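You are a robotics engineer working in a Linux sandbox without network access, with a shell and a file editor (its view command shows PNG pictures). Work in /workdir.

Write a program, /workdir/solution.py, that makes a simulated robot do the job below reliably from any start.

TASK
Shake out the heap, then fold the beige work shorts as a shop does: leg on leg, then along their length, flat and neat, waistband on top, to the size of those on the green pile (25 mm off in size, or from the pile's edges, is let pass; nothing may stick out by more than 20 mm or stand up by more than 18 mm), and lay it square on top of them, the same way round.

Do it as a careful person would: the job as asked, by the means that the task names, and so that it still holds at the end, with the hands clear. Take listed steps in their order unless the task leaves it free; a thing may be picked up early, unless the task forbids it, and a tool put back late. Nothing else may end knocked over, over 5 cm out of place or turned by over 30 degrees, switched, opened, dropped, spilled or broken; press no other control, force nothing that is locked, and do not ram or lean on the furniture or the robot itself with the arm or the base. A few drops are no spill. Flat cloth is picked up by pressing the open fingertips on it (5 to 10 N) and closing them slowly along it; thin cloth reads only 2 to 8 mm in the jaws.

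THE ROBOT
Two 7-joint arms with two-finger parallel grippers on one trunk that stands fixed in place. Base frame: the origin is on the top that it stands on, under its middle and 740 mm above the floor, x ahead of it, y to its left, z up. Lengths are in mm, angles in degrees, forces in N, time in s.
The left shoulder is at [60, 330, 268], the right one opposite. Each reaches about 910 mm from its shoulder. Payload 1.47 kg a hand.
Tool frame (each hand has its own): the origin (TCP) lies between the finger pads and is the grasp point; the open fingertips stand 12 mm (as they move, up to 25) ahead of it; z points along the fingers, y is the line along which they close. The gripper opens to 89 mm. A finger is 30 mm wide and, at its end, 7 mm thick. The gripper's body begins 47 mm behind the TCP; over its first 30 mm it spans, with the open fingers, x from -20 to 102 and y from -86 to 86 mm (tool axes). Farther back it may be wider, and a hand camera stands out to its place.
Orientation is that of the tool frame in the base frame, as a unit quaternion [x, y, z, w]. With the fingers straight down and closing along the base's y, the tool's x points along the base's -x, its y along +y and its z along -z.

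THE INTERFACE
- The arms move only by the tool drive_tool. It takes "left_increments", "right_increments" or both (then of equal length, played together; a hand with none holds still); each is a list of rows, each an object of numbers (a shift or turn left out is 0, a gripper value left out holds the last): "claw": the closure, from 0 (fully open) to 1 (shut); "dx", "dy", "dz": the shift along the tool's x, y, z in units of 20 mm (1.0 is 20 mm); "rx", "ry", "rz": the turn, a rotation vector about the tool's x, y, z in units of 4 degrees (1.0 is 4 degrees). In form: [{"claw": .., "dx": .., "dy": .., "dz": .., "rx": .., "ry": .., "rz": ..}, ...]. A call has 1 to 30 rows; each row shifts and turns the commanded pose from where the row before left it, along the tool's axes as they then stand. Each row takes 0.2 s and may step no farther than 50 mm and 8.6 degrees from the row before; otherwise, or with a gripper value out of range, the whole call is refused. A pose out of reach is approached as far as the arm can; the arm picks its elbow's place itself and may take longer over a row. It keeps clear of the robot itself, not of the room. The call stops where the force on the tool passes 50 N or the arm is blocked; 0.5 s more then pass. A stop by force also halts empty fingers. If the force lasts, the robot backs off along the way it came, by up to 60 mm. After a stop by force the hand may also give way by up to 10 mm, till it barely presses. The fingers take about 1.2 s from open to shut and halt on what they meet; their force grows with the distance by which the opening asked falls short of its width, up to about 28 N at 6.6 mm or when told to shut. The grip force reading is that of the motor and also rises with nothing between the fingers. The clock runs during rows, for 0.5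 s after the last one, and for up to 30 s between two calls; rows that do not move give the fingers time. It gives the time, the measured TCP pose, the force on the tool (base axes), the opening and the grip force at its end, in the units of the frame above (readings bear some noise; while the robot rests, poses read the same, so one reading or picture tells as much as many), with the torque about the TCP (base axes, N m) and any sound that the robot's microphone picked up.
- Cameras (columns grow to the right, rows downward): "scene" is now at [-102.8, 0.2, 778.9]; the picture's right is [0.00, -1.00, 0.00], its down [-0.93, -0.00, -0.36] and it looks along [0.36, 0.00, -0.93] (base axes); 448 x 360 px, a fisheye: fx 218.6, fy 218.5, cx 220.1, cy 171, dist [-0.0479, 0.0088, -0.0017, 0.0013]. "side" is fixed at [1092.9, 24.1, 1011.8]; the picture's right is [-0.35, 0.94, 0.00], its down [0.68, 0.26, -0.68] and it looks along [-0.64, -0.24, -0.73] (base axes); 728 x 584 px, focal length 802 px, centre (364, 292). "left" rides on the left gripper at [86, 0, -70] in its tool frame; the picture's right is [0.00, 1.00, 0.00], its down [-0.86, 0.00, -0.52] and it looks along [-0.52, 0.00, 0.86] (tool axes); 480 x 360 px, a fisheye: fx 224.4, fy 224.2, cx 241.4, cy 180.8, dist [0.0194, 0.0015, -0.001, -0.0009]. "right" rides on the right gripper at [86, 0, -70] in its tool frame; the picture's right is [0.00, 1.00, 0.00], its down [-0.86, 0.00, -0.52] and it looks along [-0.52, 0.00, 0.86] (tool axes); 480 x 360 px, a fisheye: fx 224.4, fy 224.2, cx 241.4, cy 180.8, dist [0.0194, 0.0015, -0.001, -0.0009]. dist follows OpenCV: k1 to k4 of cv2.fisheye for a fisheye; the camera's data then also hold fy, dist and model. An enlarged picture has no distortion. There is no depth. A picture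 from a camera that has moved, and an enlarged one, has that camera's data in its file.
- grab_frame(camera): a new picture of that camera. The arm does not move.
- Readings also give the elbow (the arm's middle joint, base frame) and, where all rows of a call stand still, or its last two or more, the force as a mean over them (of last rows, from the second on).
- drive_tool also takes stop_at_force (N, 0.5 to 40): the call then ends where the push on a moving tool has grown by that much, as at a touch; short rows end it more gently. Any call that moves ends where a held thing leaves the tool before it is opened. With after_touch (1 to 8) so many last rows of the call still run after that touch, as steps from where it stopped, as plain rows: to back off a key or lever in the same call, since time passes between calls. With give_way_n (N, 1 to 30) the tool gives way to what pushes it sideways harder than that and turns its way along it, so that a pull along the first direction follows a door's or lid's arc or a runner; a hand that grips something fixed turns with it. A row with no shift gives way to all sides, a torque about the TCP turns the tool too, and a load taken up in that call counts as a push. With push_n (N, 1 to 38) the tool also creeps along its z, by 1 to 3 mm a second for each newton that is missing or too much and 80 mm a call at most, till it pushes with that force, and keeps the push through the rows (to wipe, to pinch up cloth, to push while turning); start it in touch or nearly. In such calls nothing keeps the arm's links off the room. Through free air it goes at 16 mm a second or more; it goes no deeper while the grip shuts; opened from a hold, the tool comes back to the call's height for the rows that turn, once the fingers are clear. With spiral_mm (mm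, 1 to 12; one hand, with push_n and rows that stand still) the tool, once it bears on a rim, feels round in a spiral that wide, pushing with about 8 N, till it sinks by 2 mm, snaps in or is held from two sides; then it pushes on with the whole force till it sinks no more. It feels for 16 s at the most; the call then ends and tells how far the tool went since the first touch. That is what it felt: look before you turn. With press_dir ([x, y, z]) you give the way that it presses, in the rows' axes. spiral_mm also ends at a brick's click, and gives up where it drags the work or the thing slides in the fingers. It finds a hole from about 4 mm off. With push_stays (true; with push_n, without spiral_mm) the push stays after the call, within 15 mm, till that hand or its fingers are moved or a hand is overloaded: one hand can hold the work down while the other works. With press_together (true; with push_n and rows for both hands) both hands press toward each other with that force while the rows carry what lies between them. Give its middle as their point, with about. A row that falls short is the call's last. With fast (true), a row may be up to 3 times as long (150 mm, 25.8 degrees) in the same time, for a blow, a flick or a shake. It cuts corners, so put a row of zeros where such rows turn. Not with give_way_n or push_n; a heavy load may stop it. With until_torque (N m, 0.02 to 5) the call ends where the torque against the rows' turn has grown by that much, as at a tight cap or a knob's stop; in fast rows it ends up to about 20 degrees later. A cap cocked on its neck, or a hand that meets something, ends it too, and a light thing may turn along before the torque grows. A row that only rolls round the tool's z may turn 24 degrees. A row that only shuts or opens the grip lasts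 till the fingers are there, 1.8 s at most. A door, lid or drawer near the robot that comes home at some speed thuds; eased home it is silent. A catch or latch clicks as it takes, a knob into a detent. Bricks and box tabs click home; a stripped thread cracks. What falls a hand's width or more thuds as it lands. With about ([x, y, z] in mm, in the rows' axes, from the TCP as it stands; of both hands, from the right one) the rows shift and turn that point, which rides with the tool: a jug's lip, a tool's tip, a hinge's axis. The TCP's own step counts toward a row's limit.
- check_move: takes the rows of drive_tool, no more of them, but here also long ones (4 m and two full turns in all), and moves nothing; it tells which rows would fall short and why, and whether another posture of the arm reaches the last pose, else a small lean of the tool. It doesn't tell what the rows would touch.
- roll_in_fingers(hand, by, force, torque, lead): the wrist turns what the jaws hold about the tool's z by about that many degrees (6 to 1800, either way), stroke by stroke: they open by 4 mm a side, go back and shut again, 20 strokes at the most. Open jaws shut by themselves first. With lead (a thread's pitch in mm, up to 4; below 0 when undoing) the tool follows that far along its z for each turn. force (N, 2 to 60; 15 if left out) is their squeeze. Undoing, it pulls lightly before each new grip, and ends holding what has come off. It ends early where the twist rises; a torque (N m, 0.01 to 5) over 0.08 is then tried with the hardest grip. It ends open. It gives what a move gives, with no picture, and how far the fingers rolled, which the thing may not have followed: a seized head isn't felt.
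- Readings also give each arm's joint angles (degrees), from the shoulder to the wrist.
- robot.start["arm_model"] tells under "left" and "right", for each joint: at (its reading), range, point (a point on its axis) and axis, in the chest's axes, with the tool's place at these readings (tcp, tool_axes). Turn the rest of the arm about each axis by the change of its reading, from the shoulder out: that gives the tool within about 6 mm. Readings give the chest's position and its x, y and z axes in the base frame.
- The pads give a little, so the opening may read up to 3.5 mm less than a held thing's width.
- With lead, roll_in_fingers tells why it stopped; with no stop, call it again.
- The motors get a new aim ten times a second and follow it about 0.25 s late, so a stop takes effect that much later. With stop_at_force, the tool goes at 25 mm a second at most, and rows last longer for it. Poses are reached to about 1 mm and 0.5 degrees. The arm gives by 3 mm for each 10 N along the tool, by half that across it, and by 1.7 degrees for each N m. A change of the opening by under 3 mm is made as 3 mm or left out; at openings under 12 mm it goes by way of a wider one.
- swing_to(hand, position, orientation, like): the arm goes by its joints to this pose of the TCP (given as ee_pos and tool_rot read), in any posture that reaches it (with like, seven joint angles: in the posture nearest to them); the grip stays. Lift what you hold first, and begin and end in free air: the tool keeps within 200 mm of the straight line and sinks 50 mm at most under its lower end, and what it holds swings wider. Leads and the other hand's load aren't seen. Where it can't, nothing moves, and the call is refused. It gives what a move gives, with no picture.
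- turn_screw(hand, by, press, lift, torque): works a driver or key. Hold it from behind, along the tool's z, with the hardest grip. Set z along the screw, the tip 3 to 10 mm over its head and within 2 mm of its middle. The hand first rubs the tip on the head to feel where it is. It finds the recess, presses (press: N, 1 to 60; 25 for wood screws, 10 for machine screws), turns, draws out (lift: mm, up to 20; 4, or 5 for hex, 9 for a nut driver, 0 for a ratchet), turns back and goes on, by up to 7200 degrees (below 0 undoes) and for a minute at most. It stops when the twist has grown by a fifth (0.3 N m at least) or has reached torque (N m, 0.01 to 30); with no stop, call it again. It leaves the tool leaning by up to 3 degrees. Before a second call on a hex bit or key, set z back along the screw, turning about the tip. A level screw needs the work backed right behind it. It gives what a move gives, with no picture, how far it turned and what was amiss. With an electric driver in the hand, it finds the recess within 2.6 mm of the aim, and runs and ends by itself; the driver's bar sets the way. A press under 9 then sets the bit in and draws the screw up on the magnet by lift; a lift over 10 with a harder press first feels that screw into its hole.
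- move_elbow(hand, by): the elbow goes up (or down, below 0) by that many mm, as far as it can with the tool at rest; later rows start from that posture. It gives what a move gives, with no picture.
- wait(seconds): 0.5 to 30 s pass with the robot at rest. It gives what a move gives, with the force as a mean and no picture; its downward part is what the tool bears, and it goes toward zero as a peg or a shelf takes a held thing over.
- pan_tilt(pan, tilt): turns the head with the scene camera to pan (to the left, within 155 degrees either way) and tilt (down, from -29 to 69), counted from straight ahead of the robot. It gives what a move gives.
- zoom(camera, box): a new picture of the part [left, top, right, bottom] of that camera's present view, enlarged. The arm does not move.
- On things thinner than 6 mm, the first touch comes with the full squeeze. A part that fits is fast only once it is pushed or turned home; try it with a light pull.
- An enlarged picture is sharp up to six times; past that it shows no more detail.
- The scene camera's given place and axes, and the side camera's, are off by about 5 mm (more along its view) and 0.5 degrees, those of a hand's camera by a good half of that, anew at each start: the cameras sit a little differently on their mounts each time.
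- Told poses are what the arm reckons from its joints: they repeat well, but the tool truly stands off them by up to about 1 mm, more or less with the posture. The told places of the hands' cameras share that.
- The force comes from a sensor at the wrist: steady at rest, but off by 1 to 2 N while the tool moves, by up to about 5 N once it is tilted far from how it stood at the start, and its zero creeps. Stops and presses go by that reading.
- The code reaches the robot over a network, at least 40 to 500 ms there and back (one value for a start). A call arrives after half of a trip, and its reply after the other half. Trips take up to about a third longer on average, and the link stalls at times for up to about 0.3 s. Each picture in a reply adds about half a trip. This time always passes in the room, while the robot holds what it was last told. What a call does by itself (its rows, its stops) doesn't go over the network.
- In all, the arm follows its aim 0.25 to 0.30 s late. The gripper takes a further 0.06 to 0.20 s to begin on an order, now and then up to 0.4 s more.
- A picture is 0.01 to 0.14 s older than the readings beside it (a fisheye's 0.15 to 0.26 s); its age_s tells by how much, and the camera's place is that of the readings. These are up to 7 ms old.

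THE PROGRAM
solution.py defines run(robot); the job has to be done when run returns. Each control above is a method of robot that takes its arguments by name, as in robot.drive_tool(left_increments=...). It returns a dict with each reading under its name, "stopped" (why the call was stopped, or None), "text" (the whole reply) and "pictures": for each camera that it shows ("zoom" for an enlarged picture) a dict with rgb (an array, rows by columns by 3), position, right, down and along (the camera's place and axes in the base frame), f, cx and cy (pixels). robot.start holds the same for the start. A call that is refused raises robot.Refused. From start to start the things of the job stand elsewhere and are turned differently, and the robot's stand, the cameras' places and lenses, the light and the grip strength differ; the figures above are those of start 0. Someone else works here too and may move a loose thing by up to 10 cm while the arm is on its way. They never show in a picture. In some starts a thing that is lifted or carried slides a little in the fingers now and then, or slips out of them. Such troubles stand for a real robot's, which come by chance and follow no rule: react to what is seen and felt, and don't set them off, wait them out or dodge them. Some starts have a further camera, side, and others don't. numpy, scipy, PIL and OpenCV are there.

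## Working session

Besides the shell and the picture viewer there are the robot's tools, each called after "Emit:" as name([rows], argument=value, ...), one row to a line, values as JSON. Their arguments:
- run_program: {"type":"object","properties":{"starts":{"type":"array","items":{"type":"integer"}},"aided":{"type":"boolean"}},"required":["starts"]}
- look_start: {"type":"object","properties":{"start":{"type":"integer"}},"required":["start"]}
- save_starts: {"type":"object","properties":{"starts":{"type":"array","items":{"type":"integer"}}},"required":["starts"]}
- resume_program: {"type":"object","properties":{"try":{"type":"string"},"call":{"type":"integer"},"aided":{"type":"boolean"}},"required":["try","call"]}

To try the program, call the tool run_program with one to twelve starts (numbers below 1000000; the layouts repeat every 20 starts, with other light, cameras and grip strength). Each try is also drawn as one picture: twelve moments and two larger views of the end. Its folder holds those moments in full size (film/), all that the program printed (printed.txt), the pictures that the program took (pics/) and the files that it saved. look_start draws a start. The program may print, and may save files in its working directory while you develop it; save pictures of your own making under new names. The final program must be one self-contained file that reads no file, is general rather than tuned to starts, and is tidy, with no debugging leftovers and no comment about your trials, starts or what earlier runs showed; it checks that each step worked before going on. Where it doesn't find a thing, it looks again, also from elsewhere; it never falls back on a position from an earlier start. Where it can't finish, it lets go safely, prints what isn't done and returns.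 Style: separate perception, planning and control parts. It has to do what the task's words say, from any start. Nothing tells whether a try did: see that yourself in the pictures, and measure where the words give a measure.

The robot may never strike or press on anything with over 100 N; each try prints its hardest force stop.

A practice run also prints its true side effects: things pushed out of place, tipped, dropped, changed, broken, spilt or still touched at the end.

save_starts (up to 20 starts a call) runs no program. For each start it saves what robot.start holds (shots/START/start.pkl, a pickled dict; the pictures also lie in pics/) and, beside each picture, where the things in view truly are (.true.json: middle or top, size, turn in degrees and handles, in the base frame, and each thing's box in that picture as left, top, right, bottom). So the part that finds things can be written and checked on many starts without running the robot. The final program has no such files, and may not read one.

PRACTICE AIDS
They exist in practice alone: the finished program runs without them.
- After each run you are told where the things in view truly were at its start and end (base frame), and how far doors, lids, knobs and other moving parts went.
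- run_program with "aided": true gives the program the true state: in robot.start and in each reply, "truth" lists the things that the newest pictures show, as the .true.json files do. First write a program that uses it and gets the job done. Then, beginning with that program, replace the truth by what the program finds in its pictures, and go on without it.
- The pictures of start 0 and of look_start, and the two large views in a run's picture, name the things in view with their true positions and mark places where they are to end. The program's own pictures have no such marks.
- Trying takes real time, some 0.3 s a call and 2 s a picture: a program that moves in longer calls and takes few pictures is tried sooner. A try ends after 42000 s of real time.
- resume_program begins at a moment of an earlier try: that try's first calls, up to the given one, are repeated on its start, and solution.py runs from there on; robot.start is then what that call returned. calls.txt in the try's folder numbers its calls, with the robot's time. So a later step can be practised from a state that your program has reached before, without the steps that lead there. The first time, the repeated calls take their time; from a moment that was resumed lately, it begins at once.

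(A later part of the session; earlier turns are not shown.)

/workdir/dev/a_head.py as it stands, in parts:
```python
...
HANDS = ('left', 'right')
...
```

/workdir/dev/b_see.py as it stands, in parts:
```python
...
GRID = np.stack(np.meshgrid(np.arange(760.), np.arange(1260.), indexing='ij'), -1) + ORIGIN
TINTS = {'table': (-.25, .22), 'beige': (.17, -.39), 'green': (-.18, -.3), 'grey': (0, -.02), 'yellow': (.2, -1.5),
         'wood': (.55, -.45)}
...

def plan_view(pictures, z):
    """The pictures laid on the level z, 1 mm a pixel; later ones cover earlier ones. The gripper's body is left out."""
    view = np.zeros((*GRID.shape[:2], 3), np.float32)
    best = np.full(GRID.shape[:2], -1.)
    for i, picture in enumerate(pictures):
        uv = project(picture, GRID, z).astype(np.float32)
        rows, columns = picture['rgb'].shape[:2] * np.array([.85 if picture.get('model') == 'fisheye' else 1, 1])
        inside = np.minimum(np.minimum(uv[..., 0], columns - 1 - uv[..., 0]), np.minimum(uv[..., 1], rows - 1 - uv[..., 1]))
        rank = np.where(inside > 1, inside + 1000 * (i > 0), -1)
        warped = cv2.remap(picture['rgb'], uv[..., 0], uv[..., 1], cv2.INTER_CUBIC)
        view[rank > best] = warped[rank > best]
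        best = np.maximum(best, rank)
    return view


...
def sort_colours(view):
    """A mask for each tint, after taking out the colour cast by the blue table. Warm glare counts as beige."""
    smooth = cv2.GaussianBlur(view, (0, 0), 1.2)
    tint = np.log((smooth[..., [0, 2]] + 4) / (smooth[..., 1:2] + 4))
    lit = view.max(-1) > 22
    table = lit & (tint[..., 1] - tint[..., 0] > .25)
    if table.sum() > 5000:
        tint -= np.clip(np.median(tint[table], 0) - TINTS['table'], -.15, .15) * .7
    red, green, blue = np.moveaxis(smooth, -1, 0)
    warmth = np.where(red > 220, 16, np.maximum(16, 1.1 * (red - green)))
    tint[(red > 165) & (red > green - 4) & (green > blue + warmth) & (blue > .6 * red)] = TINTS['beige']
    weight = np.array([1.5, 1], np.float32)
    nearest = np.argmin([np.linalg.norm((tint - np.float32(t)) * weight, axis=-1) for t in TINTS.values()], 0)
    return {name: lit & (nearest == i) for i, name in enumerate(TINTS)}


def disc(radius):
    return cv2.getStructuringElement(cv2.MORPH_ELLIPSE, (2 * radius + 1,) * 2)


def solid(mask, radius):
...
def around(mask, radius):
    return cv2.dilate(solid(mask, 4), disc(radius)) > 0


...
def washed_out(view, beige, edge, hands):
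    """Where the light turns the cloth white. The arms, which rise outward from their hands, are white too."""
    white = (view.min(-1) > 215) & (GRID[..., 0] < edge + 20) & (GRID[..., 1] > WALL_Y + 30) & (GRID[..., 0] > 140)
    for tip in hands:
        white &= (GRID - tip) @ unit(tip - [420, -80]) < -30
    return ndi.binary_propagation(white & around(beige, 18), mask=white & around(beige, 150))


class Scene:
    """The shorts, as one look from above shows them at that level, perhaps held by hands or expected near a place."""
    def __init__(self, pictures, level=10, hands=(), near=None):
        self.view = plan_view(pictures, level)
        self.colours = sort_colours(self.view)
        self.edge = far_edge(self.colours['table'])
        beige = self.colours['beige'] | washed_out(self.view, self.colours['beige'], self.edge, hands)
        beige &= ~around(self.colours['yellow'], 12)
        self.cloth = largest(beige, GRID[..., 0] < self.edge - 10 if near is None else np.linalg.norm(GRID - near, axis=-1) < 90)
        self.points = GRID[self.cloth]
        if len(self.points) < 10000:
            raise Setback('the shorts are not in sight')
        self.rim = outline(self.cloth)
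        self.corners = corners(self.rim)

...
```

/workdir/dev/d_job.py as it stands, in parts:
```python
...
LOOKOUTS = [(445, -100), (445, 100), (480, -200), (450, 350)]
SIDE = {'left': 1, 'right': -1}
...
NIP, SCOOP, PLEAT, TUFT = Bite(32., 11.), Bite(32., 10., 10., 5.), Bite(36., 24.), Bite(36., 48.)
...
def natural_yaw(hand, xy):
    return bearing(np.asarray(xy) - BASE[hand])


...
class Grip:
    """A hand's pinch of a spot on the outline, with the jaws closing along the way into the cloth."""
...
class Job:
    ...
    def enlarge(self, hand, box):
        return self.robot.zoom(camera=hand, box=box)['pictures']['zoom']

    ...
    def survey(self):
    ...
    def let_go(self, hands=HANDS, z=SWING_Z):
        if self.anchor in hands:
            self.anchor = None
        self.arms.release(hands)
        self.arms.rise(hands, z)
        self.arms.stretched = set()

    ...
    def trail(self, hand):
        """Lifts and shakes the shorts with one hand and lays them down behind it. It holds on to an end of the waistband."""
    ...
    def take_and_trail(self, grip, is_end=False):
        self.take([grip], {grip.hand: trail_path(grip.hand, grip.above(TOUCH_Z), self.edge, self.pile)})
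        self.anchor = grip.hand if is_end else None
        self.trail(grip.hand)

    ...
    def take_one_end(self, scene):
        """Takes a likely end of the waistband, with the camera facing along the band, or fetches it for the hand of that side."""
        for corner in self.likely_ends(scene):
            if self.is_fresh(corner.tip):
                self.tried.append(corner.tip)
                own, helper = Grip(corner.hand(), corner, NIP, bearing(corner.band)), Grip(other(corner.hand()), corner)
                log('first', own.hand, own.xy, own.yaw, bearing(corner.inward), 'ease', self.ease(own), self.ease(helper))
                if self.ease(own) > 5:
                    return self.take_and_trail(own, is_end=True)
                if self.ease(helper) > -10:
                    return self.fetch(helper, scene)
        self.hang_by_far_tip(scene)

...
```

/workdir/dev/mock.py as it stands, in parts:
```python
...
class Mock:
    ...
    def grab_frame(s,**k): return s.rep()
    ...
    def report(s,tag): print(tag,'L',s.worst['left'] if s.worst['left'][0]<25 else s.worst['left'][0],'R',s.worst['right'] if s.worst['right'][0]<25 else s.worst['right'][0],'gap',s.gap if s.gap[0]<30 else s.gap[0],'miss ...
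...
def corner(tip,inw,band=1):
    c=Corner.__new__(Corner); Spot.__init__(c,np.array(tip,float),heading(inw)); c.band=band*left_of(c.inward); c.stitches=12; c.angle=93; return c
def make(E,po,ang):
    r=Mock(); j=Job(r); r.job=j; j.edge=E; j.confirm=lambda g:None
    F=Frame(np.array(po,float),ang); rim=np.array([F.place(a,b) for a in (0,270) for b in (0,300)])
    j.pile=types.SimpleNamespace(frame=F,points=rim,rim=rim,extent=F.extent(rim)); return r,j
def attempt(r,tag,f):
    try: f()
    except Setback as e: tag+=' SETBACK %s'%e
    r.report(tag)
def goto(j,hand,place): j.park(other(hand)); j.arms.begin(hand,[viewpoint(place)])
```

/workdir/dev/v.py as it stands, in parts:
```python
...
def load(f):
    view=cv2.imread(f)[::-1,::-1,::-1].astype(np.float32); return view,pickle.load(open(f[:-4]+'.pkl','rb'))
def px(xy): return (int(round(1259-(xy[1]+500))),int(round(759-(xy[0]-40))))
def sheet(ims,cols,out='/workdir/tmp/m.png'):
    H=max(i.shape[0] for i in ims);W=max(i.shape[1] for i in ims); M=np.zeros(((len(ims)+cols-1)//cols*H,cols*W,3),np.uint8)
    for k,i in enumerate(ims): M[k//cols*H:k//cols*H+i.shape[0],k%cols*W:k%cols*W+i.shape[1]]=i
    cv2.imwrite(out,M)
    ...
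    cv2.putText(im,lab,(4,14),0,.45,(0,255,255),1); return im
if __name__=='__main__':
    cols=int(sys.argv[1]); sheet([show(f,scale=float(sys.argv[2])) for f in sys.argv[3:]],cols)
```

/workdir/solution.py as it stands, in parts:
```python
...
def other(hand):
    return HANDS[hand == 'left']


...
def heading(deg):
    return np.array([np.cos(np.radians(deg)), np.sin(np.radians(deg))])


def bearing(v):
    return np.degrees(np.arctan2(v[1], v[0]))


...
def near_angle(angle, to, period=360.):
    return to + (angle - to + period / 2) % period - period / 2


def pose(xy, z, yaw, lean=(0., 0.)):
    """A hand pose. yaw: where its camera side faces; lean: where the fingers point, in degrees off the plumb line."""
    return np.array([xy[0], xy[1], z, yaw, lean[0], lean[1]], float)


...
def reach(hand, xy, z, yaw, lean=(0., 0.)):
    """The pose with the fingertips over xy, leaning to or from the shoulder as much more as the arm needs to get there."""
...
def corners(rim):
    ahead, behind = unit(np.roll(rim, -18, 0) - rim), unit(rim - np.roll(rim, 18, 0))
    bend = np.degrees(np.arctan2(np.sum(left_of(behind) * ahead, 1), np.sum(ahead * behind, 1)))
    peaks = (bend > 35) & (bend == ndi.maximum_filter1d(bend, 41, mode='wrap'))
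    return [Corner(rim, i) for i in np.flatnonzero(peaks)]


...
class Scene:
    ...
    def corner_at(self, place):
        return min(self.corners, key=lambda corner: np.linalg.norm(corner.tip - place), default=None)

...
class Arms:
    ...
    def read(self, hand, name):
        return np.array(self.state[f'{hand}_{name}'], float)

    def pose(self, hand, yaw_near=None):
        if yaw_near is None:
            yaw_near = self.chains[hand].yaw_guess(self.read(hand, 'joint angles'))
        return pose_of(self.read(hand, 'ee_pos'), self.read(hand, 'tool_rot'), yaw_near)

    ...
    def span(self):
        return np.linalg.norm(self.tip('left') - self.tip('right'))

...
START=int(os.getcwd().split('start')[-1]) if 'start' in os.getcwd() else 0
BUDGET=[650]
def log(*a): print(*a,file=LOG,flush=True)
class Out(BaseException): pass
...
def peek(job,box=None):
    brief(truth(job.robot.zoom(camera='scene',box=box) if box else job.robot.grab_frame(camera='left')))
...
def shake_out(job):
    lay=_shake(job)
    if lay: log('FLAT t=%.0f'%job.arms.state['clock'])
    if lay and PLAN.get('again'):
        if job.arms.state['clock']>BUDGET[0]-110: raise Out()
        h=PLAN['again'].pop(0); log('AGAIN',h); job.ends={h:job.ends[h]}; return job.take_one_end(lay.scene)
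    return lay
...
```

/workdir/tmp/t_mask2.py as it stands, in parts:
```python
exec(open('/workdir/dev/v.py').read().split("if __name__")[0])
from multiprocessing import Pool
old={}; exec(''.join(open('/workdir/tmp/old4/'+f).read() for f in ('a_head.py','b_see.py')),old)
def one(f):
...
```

```bash
cd /workdir; cat dev/mk.sh; cat > dev/x_flip.py <<'E'
PLAN={}; OFF=[0]
SEQ=[[0,180,0,180,90,270],[180,90,0,270,180,135],[90,270,180,0,45,225],[270,180,135,225,0,90]]
def vary():
    PLAN.update({80:{'swap':'left'},84:{'swap':'right'},85:{'swap':'left'},86:{'swap':'right'},
      **{s:{'keep':'right','seq':q} for s,q in zip((87,88,90,93),SEQ)},**{s:{'keep':'left','seq':q} for s,q in zip((94,96,100,104),SEQ)}}.get(START,{}))
    BUDGET[0]=290
    log('VARY',PLAN)
_tp=trail_path
def trail_path(hand,start,edge,pile):
    ways=_tp(hand,start,edge,pile)
    if not OFF[0]: return ways
    far, left = min(edge - 120, 520), pile.frame.origin[1]
    first, last = np.array({'left': ((far, -270), (290, min(left - 60, 210))), 'right': ((far, left - 100), (380, -345))}[hand])
    high = np.array([420, -80])
    yaw = near_angle(bearing(last - first) + 90 * SIDE[hand], natural_yaw(hand, high))+OFF[0]*SIDE[hand]
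    return [ways[0],reach(hand, high, 720, yaw, (25, -25 * SIDE[hand])), reach(hand, first, 700, yaw),
            *[reach(hand, first + share * (last - first), z, yaw) for share, z in ((.3, 500), (.65, 260), (1, 45))]]
def trouble(job,stage,hand=None,ways=None):
    if stage=='hang':
        log('HANG',hand,OFF[0],job.arms.pose(hand)); peek(job,[60,0,400,260])
        if 'side' in job.robot.start['pictures']: job.robot.grab_frame(camera='side')
    if stage=='spread' and 'keep' in PLAN and job.arms.span()>310:
        h=PLAN['keep']; job.let_go([other(h)]); job.anchor=h
        for off in PLAN['seq']:
            OFF[0]=off; log('OFFSET',off)
            try: job.trail(h); job.survey()
            except Setback as e:
                log('SETBACK',e)
                if h not in job.arms.holding: raise Out()
        raise Out()
_shake=Job.shake_out
def shake_out(job):
    lay=_shake(job)
    if not lay: return
    log('FLAT t=%.0f'%job.arms.state['clock'])
    h=PLAN.get('swap','left'); c=lay.corners[other(h)]
    try:
        for _ in range(4):
            log('SWAP',h,c.tip)
            job.take_and_trail(Grip(h,c,NIP,bearing(c.band)),True); sc=job.survey()
            tip=job.arms.tip(h); yaw=job.arms.pose(h)[3]; job.let_go([h]); h=other(h)
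            sc=job.survey(); c=sc.corner_at(tip); c.band=heading(yaw)
    except Setback as e: log('SETBACK',e)
    raise Out()
Job.shake_out=shake_out
E
sed -i 's/if self.ease(own) > 5:/if self.ease(own) > 15:/' dev/d_job.py; dev/mk.sh x_flip.py; python3 -c "import ast;ast.parse(open('solution.py').read())"; tail -5 solution.py; cat tmp/k7.py | head -70; cat /tmp/bash_jobs.1000/f4c5b244c4db/stdout
```

```text
#!/bin/bash
cd /workdir/dev; cat a_head.py b_see.py c_arms.py d_job.py z_debug.py ${1:-x_exp.py} > ../solution.py; python3 -m pyflakes ../solution.py 2>/dev/null | head; python3 -c "import ast;ast.parse(open('../solution.py').read())"
            tip=job.arms.tip(h); yaw=job.arms.pose(h)[3]; job.let_go([h]); h=other(h)
            sc=job.survey(); c=sc.corner_at(tip); c.band=heading(yaw)
    except Setback as e: log('SETBACK',e)
    raise Out()
Job.shake_out=shake_out
exec(open('/workdir/dev/mock.py').read())
L=pickle.load(open('/workdir/tmp/lays.pkl','rb'))
def scn(cs,mean):
    s=Scene.__new__(Scene); s.corners=cs; s.points=np.array([mean],float); return s
for k in map(int,sys.argv[1:]):
    E,po,ang,B,inw=L[k]; print('==',k,L[k])
    for h,start,P,inw,band,span in (('right',corner((330,-150),10),(275,-150),0,-1,215),('left',corner((330,50),-40,-1),(220,-15),10,1,215),('right',corner((330,-150),10),(290,-90),-10,-1,290)):
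        r,j=make(E,po,ang); a=j.arms; j.pile.beyond=lambda xy:100; j.hold=None
        attempt(r,'first '+h,lambda:j.take_one_end(scn([start],[450,-100])))
        goto(j,other(h),LOOKOUTS[0]); A=corner(P,inw,band); A.stitches=30
        def st(d,f,S=[span,345]):
            s=S.pop(0); p=a.pose('left'); p[1]=a.pose('right')[1]+s; a.move({'left':[p]}); return s
        j.stretch=st
        attempt(r,' walk',lambda:j.take_other_end(scn([A],[450,-50]))); print('    ',j.anchor,a.pose(h),a.pose(other(h)))
        goto(j,other(h),LOOKOUTS[0]); A=corner(a.tip(h)+[15,-365*SIDE[h]],45*SIDE[h],band); A.stitches=30
        print('     ease',j.ease(Grip(other(h),A,NIP,bearing(A.tip-a.tip(h)))))
        attempt(r,' spread',lambda:j.take_other_end(scn([A],[480,-50]))); print('    ',j.anchor,j.ends)
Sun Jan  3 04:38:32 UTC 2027
2
```

```bash
cd /workdir; cat dev/mock.py; cat /tmp/bash_jobs.1000/f4c5b244c4db/stdout /tmp/bash_jobs.1000/f4c5b244c4db/stderr
```

```text
import sys,pickle,copy,types
src=''.join(open('/workdir/dev/'+f).read() for f in ('a_head.py','b_see.py','c_arms.py','d_job.py')); exec(src)
np.set_printoptions(precision=0,suppress=True,linewidth=220)
S=pickle.load(open('/workdir/shots/3/start.pkl','rb'))
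log=lambda *a:(print("   ",*a) if a[0] in ("make_room","refused","pair_room") else None); brief=note=peek=trouble=lambda *a,**k:None
class Mock:
    class Refused(Exception): pass
    def __init__(s):
        s.ch={h:Chain(h,S) for h in HANDS}; s.q={h:s.ch[h].best_posture([PARK[h]])[0] for h in HANDS}; s.start=dict(S); s.start.update(s.rep()); s.reset()
    def reset(s): s.worst={h:(999,None) for h in HANDS}; s.miss=(0,None); s.gap=(999,None)
    def rep(s,st=None):
        r=dict(stopped=st,clock=0)
        for h in HANDS:
            t,R,_,_=s.ch[h].forward(s.q[h]); r.update({h+'_ee_pos':t,h+'_tool_rot':Rot.from_matrix(R).as_quat(),h+'_joint angles':s.q[h],h+'_width':4.5,h+'_grasp_force':28,h+'_contact_force':[0,0,0]})
        return r
    def note(s):
        b={h:s.ch[h].body(s.q[h]) for h in HANDS}; T=[s.ch[h].forward(s.q[h])[0].round().tolist() for h in HANDS]
        g=min(cdist(b['left'][0],b['right'][0]).min()-100,cdist(b['left'][1],b['right'][0]).min()-55,cdist(b['left'][0],b['right'][1]).min()-55,cdist(b['left'][1],b['right'][1]).min()-15)
        if g<s.gap[0]: s.gap=(round(g),T)
        for h,t in zip(HANDS,T):
            r=s.ch[h].room(s.q[h])
            if r<s.worst[h][0]: s.worst[h]=(round(r),t,s.q[h].round().astype(int).tolist())
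    def swing_to(s,hand,position,orientation,like):
        if hand in s.job.arms.holding: print('    swing holding',hand,np.round(position),(np.array(like)-s.q[hand]).round())
        s.q[hand]=np.array(like); s.note(); return s.rep()
    def wait(s,**k): return s.rep()
    def zoom(s,**k): return s.rep()
    def grab_frame(s,**k): return s.rep()
    def drive_tool(s,**k):
        cur={h:list(s.ch[h].forward(s.q[h])[:2]) for h in HANDS}; hs=[h for h in HANDS if h+'_increments' in k]
        for i in range(len(k[hs[0]+'_increments'])):
            for h in hs:
                r=k[h+'_increments'][i]; d=np.array([r.get(n,0) for n in ('dx','dy','dz')])*20; w=np.array([r.get(n,0) for n in ('rx','ry','rz')])*4
                f=3 if k.get('fast') else 1; assert np.linalg.norm(d)<=50*f and np.linalg.norm(w)<=8.6*f,(d,w)
                cur[h][0]=cur[h][0]+cur[h][1]@d; cur[h][1]=cur[h][1]@Rot.from_rotvec(w,degrees=True).as_matrix()
                s.q[h],m=s.ch[h].solve(s.q[h],pose_of(cur[h][0],Rot.from_matrix(cur[h][1]).as_quat(),0),12)
                if m>s.miss[0]: s.miss=(round(m),h,cur[h][0].round().tolist())
            s.note()
            if 'stop_at_force' in k and len(hs)==1 and cur['left'][0][1]-cur['right'][0][1]>(345 if cur['left'][0][2]>450 else 200) and cur['left'][0][2]>300: return s.rep('as was asked')
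        return s.rep()
    def report(s,tag): print(tag,'L',s.worst['left'] if s.worst['left'][0]<25 else s.worst['left'][0],'R',s.worst['right'] if s.worst['right'][0]<25 else s.worst['right'][0],'gap',s.gap if s.gap[0]<30 else s.gap[0],'miss',s.miss if s.miss[0]>1 else 0); s.reset()
def fake_scene(poly,E):
    m=np.zeros(GRID.shape[:2],np.uint8); cv2.fillPoly(m,[(np.array(poly)-ORIGIN)[:,::-1].astype(np.int32)],1); m=(m>0)&(GRID[...,0]<E+10)
    return types.SimpleNamespace(cloth=m,rim=outline(m),edge=E)

def corner(tip,inw,band=1):
    c=Corner.__new__(Corner); Spot.__init__(c,np.array(tip,float),heading(inw)); c.band=band*left_of(c.inward); c.stitches=12; c.angle=93; return c
def make(E,po,ang):
    r=Mock(); j=Job(r); r.job=j; j.edge=E; j.confirm=lambda g:None
    F=Frame(np.array(po,float),ang); rim=np.array([F.place(a,b) for a in (0,270) for b in (0,300)])
    j.pile=types.SimpleNamespace(frame=F,points=rim,rim=rim,extent=F.extent(rim)); return r,j
def attempt(r,tag,f):
    try: f()
    except Setback as e: tag+=' SETBACK %s'%e
    r.report(tag)
def goto(j,hand,place): j.park(other(hand)); j.arms.begin(hand,[viewpoint(place)])
2
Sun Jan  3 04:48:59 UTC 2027
```

```bash
cd /workdir; cat > tmp/k8.py <<'E'
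exec(open('/workdir/dev/mock.py').read())
L=pickle.load(open('/workdir/tmp/lays.pkl','rb'))
x=open('/workdir/dev/x_flip.py').read(); OFF=[0]; exec(x[x.index('_tp='):x.index('def trouble')])
E,po,ang,B,inw=L[7]; print(L[7])
for h in HANDS:
    r,j=make(E,po,ang); a=j.arms; j.pile.beyond=lambda xy:100
    g=Grip(h,corner((330,-150),10) if h=='right' else corner((330,50),-40,-1),NIP,90*SIDE[other(h)])
    OFF[0]=0; attempt(r,'first '+h,lambda:j.take_and_trail(g,True))
    for off in (180,90,270,0,135,225,45):
        OFF[0]=off; attempt(r,' %s %d'%(h,off),lambda:j.trail(h)); goto(j,other(h),LOOKOUTS[0]); r.report('    look %s'%a.pose(h))
E
timeout 500 python3 tmp/k8.py; cat /tmp/bash_jobs.1000/f4c5b244c4db/stdout
```

```text
(np.float64(670.0), (336.3, 228.5), 1.0, (365.6, -322.1), 30.961359251394555)
first left L 75 R 49 gap 181 miss 0
 left 180 L 45 R 49 gap 227 miss 0
    look [290. 168.  45.  28.   0.  -0.] L 89 R 71 gap 270 miss 0
 left 90 L (23, [446.0, -139.0, 712.0], [-40, -3, 88, 71, 3, 43, -14]) R 49 gap 208 miss 0
    look [290. 169.  45. -62.  -0.   0.] L 86 R 71 gap 305 miss 0
    make_room left 17.487171728534122 66.95347186531721
    swing holding left [355.  44. 400.] [ 144.  -34. -153.    1.   11.   -2.  -10.]
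 left 270 L 86 R 49 gap 227 miss 0
    look [290. 169.  45. 118.   0.  -0.] L 89 R 71 gap 288 miss 0
 left 0 L 89 R 49 gap 181 miss 0
    look [ 290.  169.   45. -152.   -0.    0.] L 96 R 71 gap 295 miss 0
 left 135 L 91 R 49 gap 200 miss 0
    look [290. 169.  45. -17.  -0.   0.] L 91 R 71 gap 291 miss 0
 left 225 L 90 R 49 gap 227 miss 0
    look [290. 168.  45.  73.  -0.  -0.] L 90 R 71 gap 290 miss 0
 left 45 L 90 R 49 gap 166 miss 0
    look [ 290.  169.   45. -107.   -0.    0.] L 96 R 71 gap 294 miss 0
first right L 148 R 47 gap 254 miss 0
 right 180 L 148 R 34 gap 234 miss 0
    look [ 380. -345.   45.  -16.    0.    0.] L 92 R 43 gap 127 miss 0
 right 90 L 148 R 39 gap 237 miss 0
    look [ 380. -345.   45.   74.    0.   -0.] L 92 R 71 gap 150 miss 0
    make_room right -8.47873826437155 7.630836461127842
    swing holding right [ 400. -213.  400.] [ 20.   9. -11.   1. -10.  -4.  10.]
    make_room right 7.630853351921928 7.630853330742696
 right 270 L 148 R (8, [380.0, -345.0, 45.0], [-82, -48, 87, 154, 66, 55, 57]) gap 231 miss 0
    look [ 380. -345.   45. -106.   -0.    0.] L 92 R (8, [380.0, -345.0, 45.0], [-82, -48, 87, 154, 66, 55, 57]) gap 127 miss 0
 right 0 L 148 R (8, [380.0, -345.0, 45.0], [-82, -48, 87, 154, 66, 55, 57]) gap 234 miss 0
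    look [ 380. -345.   45.  154.   -0.    0.] L 92 R 47 gap 166 miss 0
 right 135 L 148 R 47 gap 291 miss 0
    look [ 380. -345.   45.   29.   -0.    0.] L 92 R 49 gap 140 miss 0
    make_room right 1.4552843646031874 12.02331002635242
    swing holding right [ 400. -213.  400.] [ 7.  4. -3.  0. -4. -2.  4.]
 right 225 L 148 R (12, [380.0, -345.0, 45.0], [-82, -48, 87, 154, 66, 54, 12]) gap 231 miss 0
    look [ 380. -345.   45.  -61.   -0.   -0.] L 92 R (12, [380.0, -345.0, 45.0], [-82, -48, 87, 154, 66, 54, 12]) gap 127 miss 0
 right 45 L 148 R (12, [380.0, -345.0, 45.0], [-82, -48, 87, 154, 66, 54, 12]) gap 235 miss 0
    look [ 380. -345.   45.  119.   -0.    0.] L 92 R 70 gap 159 miss 0
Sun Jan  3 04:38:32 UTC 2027
2
```

```bash
cd /workdir; for i in $(seq 1 40); do [ -f /tmp/bash_jobs.1000/f4c5b244c4db/rc ] && break; sleep 5; done; cat /tmp/bash_jobs.1000/f4c5b244c4db/std*
```

```text
real	12m48.821s
user	24m35.998s
sys	0m22.871s
2
runs/031_start1/view05.png (np.int64(1041), np.int64(0))
runs/031_start1/view06.png (np.int64(800), np.int64(0))
runs/031_start12/view03.png (np.int64(685), np.int64(0))
runs/031_start15/view02.png (np.int64(761), np.int64(0))
runs/031_start15/view03.png (np.int64(789), np.int64(0))
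runs/031_start15/view05.png (np.int64(485), np.int64(0))
runs/031_start15/view06.png (np.int64(647), np.int64(0))
runs/031_start15/view07.png (np.int64(765), np.int64(0))
runs/031_start15/view08.png (np.int64(827), np.int64(0))
runs/031_start19/view04.png (np.int64(693), np.int64(0))
runs/031_start19/view09.png (np.int64(463), np.int64(0))
runs/031_start2/view02.png (np.int64(630), np.int64(0))
runs/031_start2/view03.png (np.int64(896), np.int64(0))
runs/031_start2/view04.png (np.int64(557), np.int64(0))
runs/031_start2/view05.png (np.int64(1267), np.int64(0))
runs/031_start2/view06.png (np.int64(856), np.int64(0))
runs/031_start2/view08.png (np.int64(5037), np.int64(0))
runs/031_start2/view10.png (np.int64(1034), np.int64(0))
runs/031_start2/view11.png (np.int64(2559), np.int64(0))
runs/031_start5/view05.png (np.int64(794), np.int64(0))
runs/031_start7/view04.png (np.int64(1351), np.int64(0))
runs/031_start7/view05.png (np.int64(654), np.int64(0))
runs/031_start7/view06.png (np.int64(755), np.int64(0))
runs/031_start8/view05.png (np.int64(722), np.int64(0))
runs/031_start8/view06.png (np.int64(600), np.int64(0))
runs/033_start21/view04.png (np.int64(816), np.int64(0))
runs/033_start21/view05.png (np.int64(811), np.int64(0))
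runs/033_start21/view06.png (np.int64(956), np.int64(0))
runs/033_start21/view07.png (np.int64(819), np.int64(0))
runs/033_start21/view08.png (np.int64(992), np.int64(0))
runs/033_start21/view09.png (np.int64(854), np.int64(0))
runs/033_start21/view10.png (np.int64(663), np.int64(0))
runs/033_start22/view03.png (np.int64(496), np.int64(0))
runs/033_start22/view04.png (np.int64(929), np.int64(0))
runs/033_start22/view06.png (np.int64(3306), np.int64(0))
runs/033_start22/view07.png (np.int64(1988), np.int64(0))
runs/033_start23/view02.png (np.int64(534), np.int64(0))
runs/033_start23/view03.png (np.int64(487), np.int64(0))
runs/033_start23/view04.png (np.int64(677), np.int64(0))
runs/033_start23/view06.png (np.int64(569), np.int64(0))
runs/033_start23/view07.png (np.int64(968), np.int64(0))
runs/033_start23/view08.png (np.int64(1022), np.int64(0))
runs/033_start23/view10.png (np.int64(709), np.int64(0))
runs/033_start32/view02.png (np.int64(467), np.int64(0))
runs/033_start32/view03.png (np.int64(1713), np.int64(0))
runs/033_start32/view04.png (np.int64(809), np.int64(0))
runs/033_start32/view05.png (np.int64(1071), np.int64(0))
runs/033_start32/view06.png (np.int64(473), np.int64(0))
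runs/033_start33/view06.png (np.int64(639), np.int64(0))
runs/033_start33/view07.png (np.int64(517), np.int64(0))
runs/033_start37/view04.png (np.int64(458), np.int64(0))
runs/033_start37/view05.png (np.int64(1301), np.int64(0))
runs/033_start37/view06.png (np.int64(1099), np.int64(0))
runs/033_start37/view08.png (np.int64(563), np.int64(0))
runs/033_start39/view04.png (np.int64(1624), np.int64(0))
runs/033_start39/view05.png (np.int64(1264), np.int64(0))
runs/033_start39/view06.png (np.int64(739), np.int64(0))
runs/033_start39/view07.png (np.int64(1385), np.int64(0))
runs/033_start41/view07.png (np.int64(1323), np.int64(0))
runs/033_start41/view08.png (np.int64(455), np.int64(0))
runs/033_start55/view09.png (np.int64(551), np.int64(0))
runs/033_start55/view14.png (np.int64(491), np.int64(0))
runs/034_start40/view03.png (np.int64(1027), np.int64(0))
runs/034_start40/view06.png (np.int64(836), np.int64(0))
runs/034_start40/view08.png (np.int64(595), np.int64(0))
runs/034_start40/view09.png (np.int64(598), np.int64(0))
runs/034_start40/view10.png (np.int64(796), np.int64(0))
runs/034_start40/view11.png (np.int64(427), np.int64(0))
runs/034_start40/view13.png (np.int64(407), np.int64(0))
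runs/034_start42/view03.png (np.int64(765), np.int64(0))
runs/034_start42/view04.png (np.int64(1021), np.int64(0))
runs/034_start42/view05.png (np.int64(1114), np.int64(0))
runs/034_start42/view06.png (np.int64(761), np.int64(0))
runs/034_start42/view07.png (np.int64(1301), np.int64(0))
runs/034_start42/view08.png (np.int64(1165), np.int64(0))
runs/034_start42/view09.png (np.int64(464), np.int64(0))
runs/034_start42/view10.png (np.int64(456), np.int64(0))
runs/034_start42/view11.png (np.int64(751), np.int64(0))
runs/034_start42/view12.png (np.int64(633), np.int64(0))
runs/034_start42/view13.png (np.int64(665), np.int64(0))
runs/034_start42/view14.png (np.int64(653), np.int64(0))
runs/034_start42/view15.png (np.int64(3312), np.int64(0))
runs/034_start42/view16.png (np.int64(429), np.int64(0))
runs/034_start42/view17.png (np.int64(878), np.int64(0))
runs/034_start42/view18.png (np.int64(815), np.int64(0))
runs/034_start42/view19.png (np.int64(697), np.int64(0))
runs/034_start42/view20.png (np.int64(780), np.int64(0))
runs/034_start43/view16.png (np.int64(453), np.int64(0))
runs/034_start44/view04.png (np.int64(555), np.int64(0))
runs/034_start44/view06.png (np.int64(1417), np.int64(0))
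runs/034_start44/view08.png (np.int64(709), np.int64(0))
runs/034_start44/view10.png (np.int64(519), np.int64(0))
runs/034_start44/view12.png (np.int64(567), np.int64(0))
runs/034_start44/view13.png (np.int64(4511), np.int64(0))
runs/034_start44/view14.png (np.int64(1076), np.int64(0))
runs/034_start44/view15.png (np.int64(1321), np.int64(0))
runs/034_start44/view16.png (np.int64(476), np.int64(0))
runs/034_start45/view03.png (np.int64(1121), np.int64(0))
runs/034_start45/view04.png (np.int64(1981), np.int64(0))
runs/034_start45/view05.png (np.int64(1072), np.int64(0))
runs/034_start45/view06.png (np.int64(1063), np.int64(0))
runs/034_start45/view07.png (np.int64(1255), np.int64(0))
runs/034_start45/view08.png (np.int64(577), np.int64(0))
runs/034_start45/view09.png (np.int64(2128), np.int64(0))
runs/034_start45/view10.png (np.int64(954), np.int64(0))
runs/034_start45/view11.png (np.int64(837), np.int64(0))
runs/034_start45/view12.png (np.int64(980), np.int64(0))
runs/034_start45/view13.png (np.int64(1208), np.int64(0))
runs/034_start45/view14.png (np.int64(1391), np.int64(0))
runs/034_start45/view19.png (np.int64(1269), np.int64(0))
runs/034_start48/view03.png (np.int64(467), np.int64(0))
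runs/034_start48/view06.png (np.int64(3126), np.int64(0))
runs/034_start48/view10.png (np.int64(451), np.int64(0))
runs/034_start48/view14.png (np.int64(3143), np.int64(0))
runs/034_start48/view16.png (np.int64(402), np.int64(0))
runs/034_start51/view05.png (np.int64(477), np.int64(0))
runs/034_start51/view06.png (np.int64(405), np.int64(0))
runs/034_start51/view07.png (np.int64(621), np.int64(0))
runs/034_start51/view08.png (np.int64(560), np.int64(0))
runs/034_start51/view09.png (np.int64(800), np.int64(0))
runs/034_start51/view10.png (np.int64(657), np.int64(0))
runs/034_start51/view11.png (np.int64(424), np.int64(0))
runs/034_start51/view12.png (np.int64(564), np.int64(0))
runs/034_start51/view13.png (np.int64(909), np.int64(0))
runs/034_start51/view14.png (np.int64(716), np.int64(0))
runs/034_start51/view15.png (np.int64(506), np.int64(0))
runs/034_start51/view16.png (np.int64(756), np.int64(0))
runs/034_start52/view16.png (np.int64(410), np.int64(0))
runs/034_start57/view03.png (np.int64(2056), np.int64(0))
runs/034_start57/view04.png (np.int64(1539), np.int64(0))
runs/034_start57/view05.png (np.int64(1215), np.int64(0))
runs/034_start57/view06.png (np.int64(1125), np.int64(0))
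runs/034_start57/view07.png (np.int64(725), np.int64(0))
runs/034_start57/view08.png (np.int64(712), np.int64(0))
runs/034_start57/view09.png (np.int64(1004), np.int64(0))
runs/034_start57/view10.png (np.int64(495), np.int64(0))
runs/034_start57/view11.png (np.int64(2152), np.int64(0))
runs/034_start57/view12.png (np.int64(1862), np.int64(0))
runs/034_start57/view13.png (np.int64(535), np.int64(0))
runs/034_start57/view14.png (np.int64(1000), np.int64(0))
runs/034_start57/view15.png (np.int64(1920), np.int64(0))
runs/034_start57/view16.png (np.int64(1862), np.int64(0))
runs/034_start58/view05.png (np.int64(9051), np.int64(0))
runs/034_start58/view07.png (np.int64(6490), np.int64(0))
runs/034_start58/view08.png (np.int64(21680), np.int64(0))
runs/034_start58/view15.png (np.int64(6089), np.int64(0))
runs/034_start58/view16.png (np.int64(32692), np.int64(0))
runs/035_start64/view02.png (np.int64(697), np.int64(0))
runs/035_start64/view03.png (np.int64(2688), np.int64(0))
runs/035_start64/view04.png (np.int64(2643), np.int64(0))
runs/035_start64/view05.png (np.int64(829), np.int64(0))
runs/035_start64/view06.png (np.int64(7419), np.int64(0))
runs/035_start64/view07.png (np.int64(2513), np.int64(0))
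runs/035_start64/view08.png (np.int64(27407), np.int64(0))
runs/035_start64/view09.png (np.int64(1120), np.int64(0))
runs/035_start65/view09.png (np.int64(423), np.int64(0))
runs/035_start65/view10.png (np.int64(794), np.int64(0))
runs/035_start66/view06.png (np.int64(487), np.int64(0))
runs/035_start66/view08.png (np.int64(478), np.int64(0))
runs/035_start67/view02.png (np.int64(438), np.int64(0))
runs/035_start67/view06.png (np.int64(408), np.int64(0))
runs/035_start68/view03.png (np.int64(1207), np.int64(0))
runs/035_start68/view04.png (np.int64(680), np.int64(0))
runs/035_start68/view05.png (np.int64(1042), np.int64(0))
runs/035_start68/view06.png (np.int64(756), np.int64(0))
runs/035_start68/view07.png (np.int64(904), np.int64(0))
runs/035_start68/view08.png (np.int64(405), np.int64(0))
runs/035_start68/view09.png (np.int64(455), np.int64(0))
runs/035_start70/view03.png (np.int64(1110), np.int64(0))
runs/035_start70/view04.png (np.int64(434), np.int64(0))
runs/035_start70/view05.png (np.int64(787), np.int64(0))
runs/035_start70/view07.png (np.int64(1178), np.int64(0))
runs/035_start70/view08.png (np.int64(1332), np.int64(0))
runs/035_start70/view09.png (np.int64(1176), np.int64(0))
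runs/035_start73/view03.png (np.int64(25579), np.int64(0))
runs/035_start73/view04.png (np.int64(799), np.int64(0))
runs/035_start73/view08.png (np.int64(412), np.int64(0))
runs/035_start73/view09.png (np.int64(603), np.int64(0))
runs/035_start79/view04.png (np.int64(681), np.int64(0))
runs/035_start79/view05.png (np.int64(826), np.int64(0))
runs/035_start79/view06.png (np.int64(54232), np.int64(0))
runs/035_start79/view07.png (np.int64(1091), np.int64(0))
runs/035_start79/view08.png (np.int64(1573), np.int64(0))
runs/035_start79/view09.png (np.int64(498), np.int64(0))
runs/035_start79/view10.png (np.int64(517), np.int64(0))
runs/035_start79/view12.png (np.int64(460), np.int64(0))
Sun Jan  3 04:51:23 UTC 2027
```

```bash
cd /workdir; cat > tmp/t_mask3.py <<'E'
import sys; A=sys.argv[1:]; exec(open('/workdir/dev/v.py').read().split("if __name__")[0])
old={}; exec(''.join(open('/workdir/tmp/old4/'+f).read() for f in ('a_head.py','b_see.py')),old)
ims=[]
for a in A:
    r,s,n=a.split(':'); f='runs/%s_start%s/view%02d.png'%(r,s,int(n)); v,i=load(f)
    old['plan_view']=plan_view=lambda *a:v
    n_,o=Scene([]),old['Scene']([]); im=np.ascontiguousarray(v[::-1,::-1,::-1]).astype(np.uint8)
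    for p in o.rim[::3]: cv2.circle(im,px(p),2,(0,0,255),-1)
    for p in n_.rim[::3]: cv2.circle(im,px(p),2,(255,0,255),-1)
    im=cv2.resize(im[:700,100:],None,fx=.4,fy=.4,interpolation=cv2.INTER_AREA); cv2.putText(im,a,(4,14),0,.45,(0,255,255),1); ims.append(im)
sheet(ims,4)
E
python3 tmp/t_mask3.py 031:2:8 033:22:6 034:42:15 034:44:13 034:48:6 034:58:5 034:58:8 034:58:16 035:64:3 035:64:8 035:73:3 035:79:6
```

```text
(no output)
```

View /workdir/tmp/m.png

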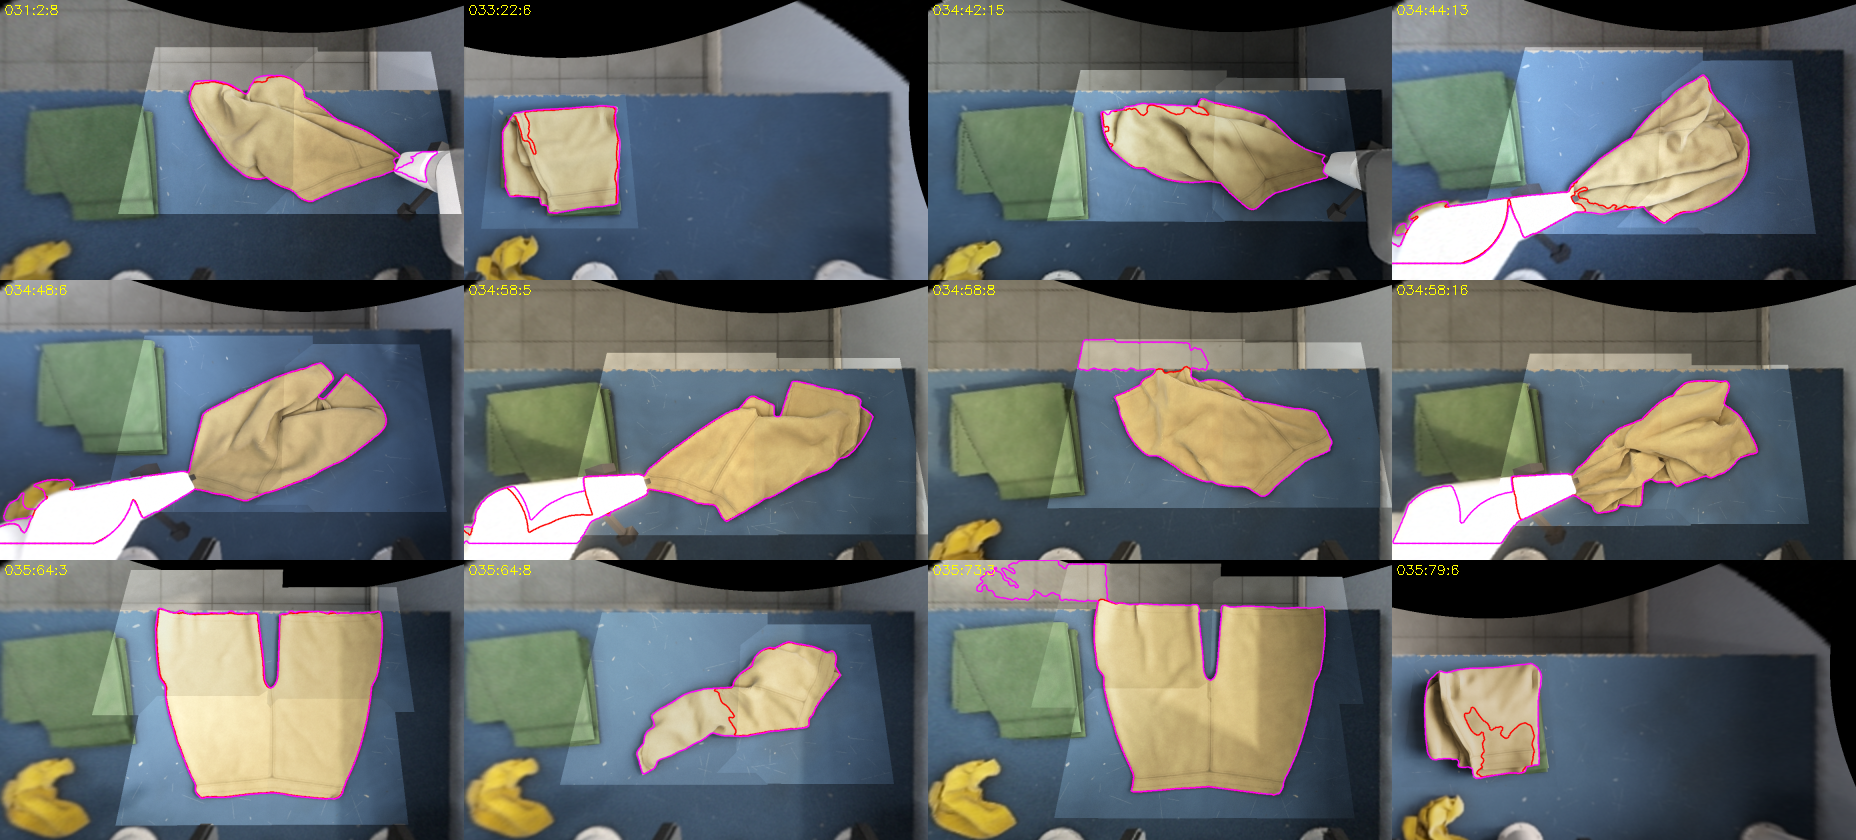

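```bash
cd /workdir; python3 - <<'E'
p='/workdir/dev/b_see.py'; s=open(p).read()
old=s[s.index("    red, green, blue = np.moveaxis(smooth, -1, 0)"):s.index("def disc(radius)")]
new='''    weight = np.array([1.5, 1], np.float32)
    nearest = np.argmin([np.linalg.norm((tint - np.float32(t)) * weight, axis=-1) for t in TINTS.values()], 0)
    red, green, blue = np.moveaxis(smooth, -1, 0)
    warmth = np.where(red > 220, 16, np.maximum(16, 1.1 * (red - green)))
    pale = (red > 165) & (red > green - 4) & (green > blue + warmth) & (blue > .6 * red)
    return {'pale': pale, **{name: lit & ~pale & (nearest == i) for i, name in enumerate(TINTS)}, 'beige': lit & (nearest == 1)}


'''
new=new.replace("""{'pale': pale, **{name: lit & ~pale & (nearest == i) for i, name in enumerate(TINTS)}, 'beige': lit & (nearest == 1)}""",
"""{'pale': pale} | {name: lit & (nearest == i) & (~pale | (name == 'beige')) for i, name in enumerate(TINTS)}""")
s=s.replace(old,new)
s=s.replace('''"""A mask for each tint, after taking out the colour cast by the blue table. Warm glare counts as beige."""''','''"""A mask for each tint, after taking out the colour cast by the blue table. Pale is what bright light makes of beige."""''')
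old='''        beige = self.colours['beige'] | washed_out(self.view, self.colours['beige'], self.edge, hands)
        beige &= ~around(self.colours['yellow'], 12)
'''
new='''        beige = self.colours['beige'] | self.colours['pale'] & (GRID[..., 0] < self.edge)
        beige = (beige | washed_out(self.view, beige, self.edge, hands)) & ~around(self.colours['yellow'], 12)
'''
assert old in s; s=s.replace(old,new); open(p,'w').write(s)
E
python3 tmp/t_mask3.py 031:2:8 033:22:6 034:42:15 034:42:3 034:42:5 034:45:4 034:58:8 034:57:3 035:64:3 035:64:8 035:73:3 035:79:6; dev/mk.sh x_flip.py
```

```text
(no output)
```

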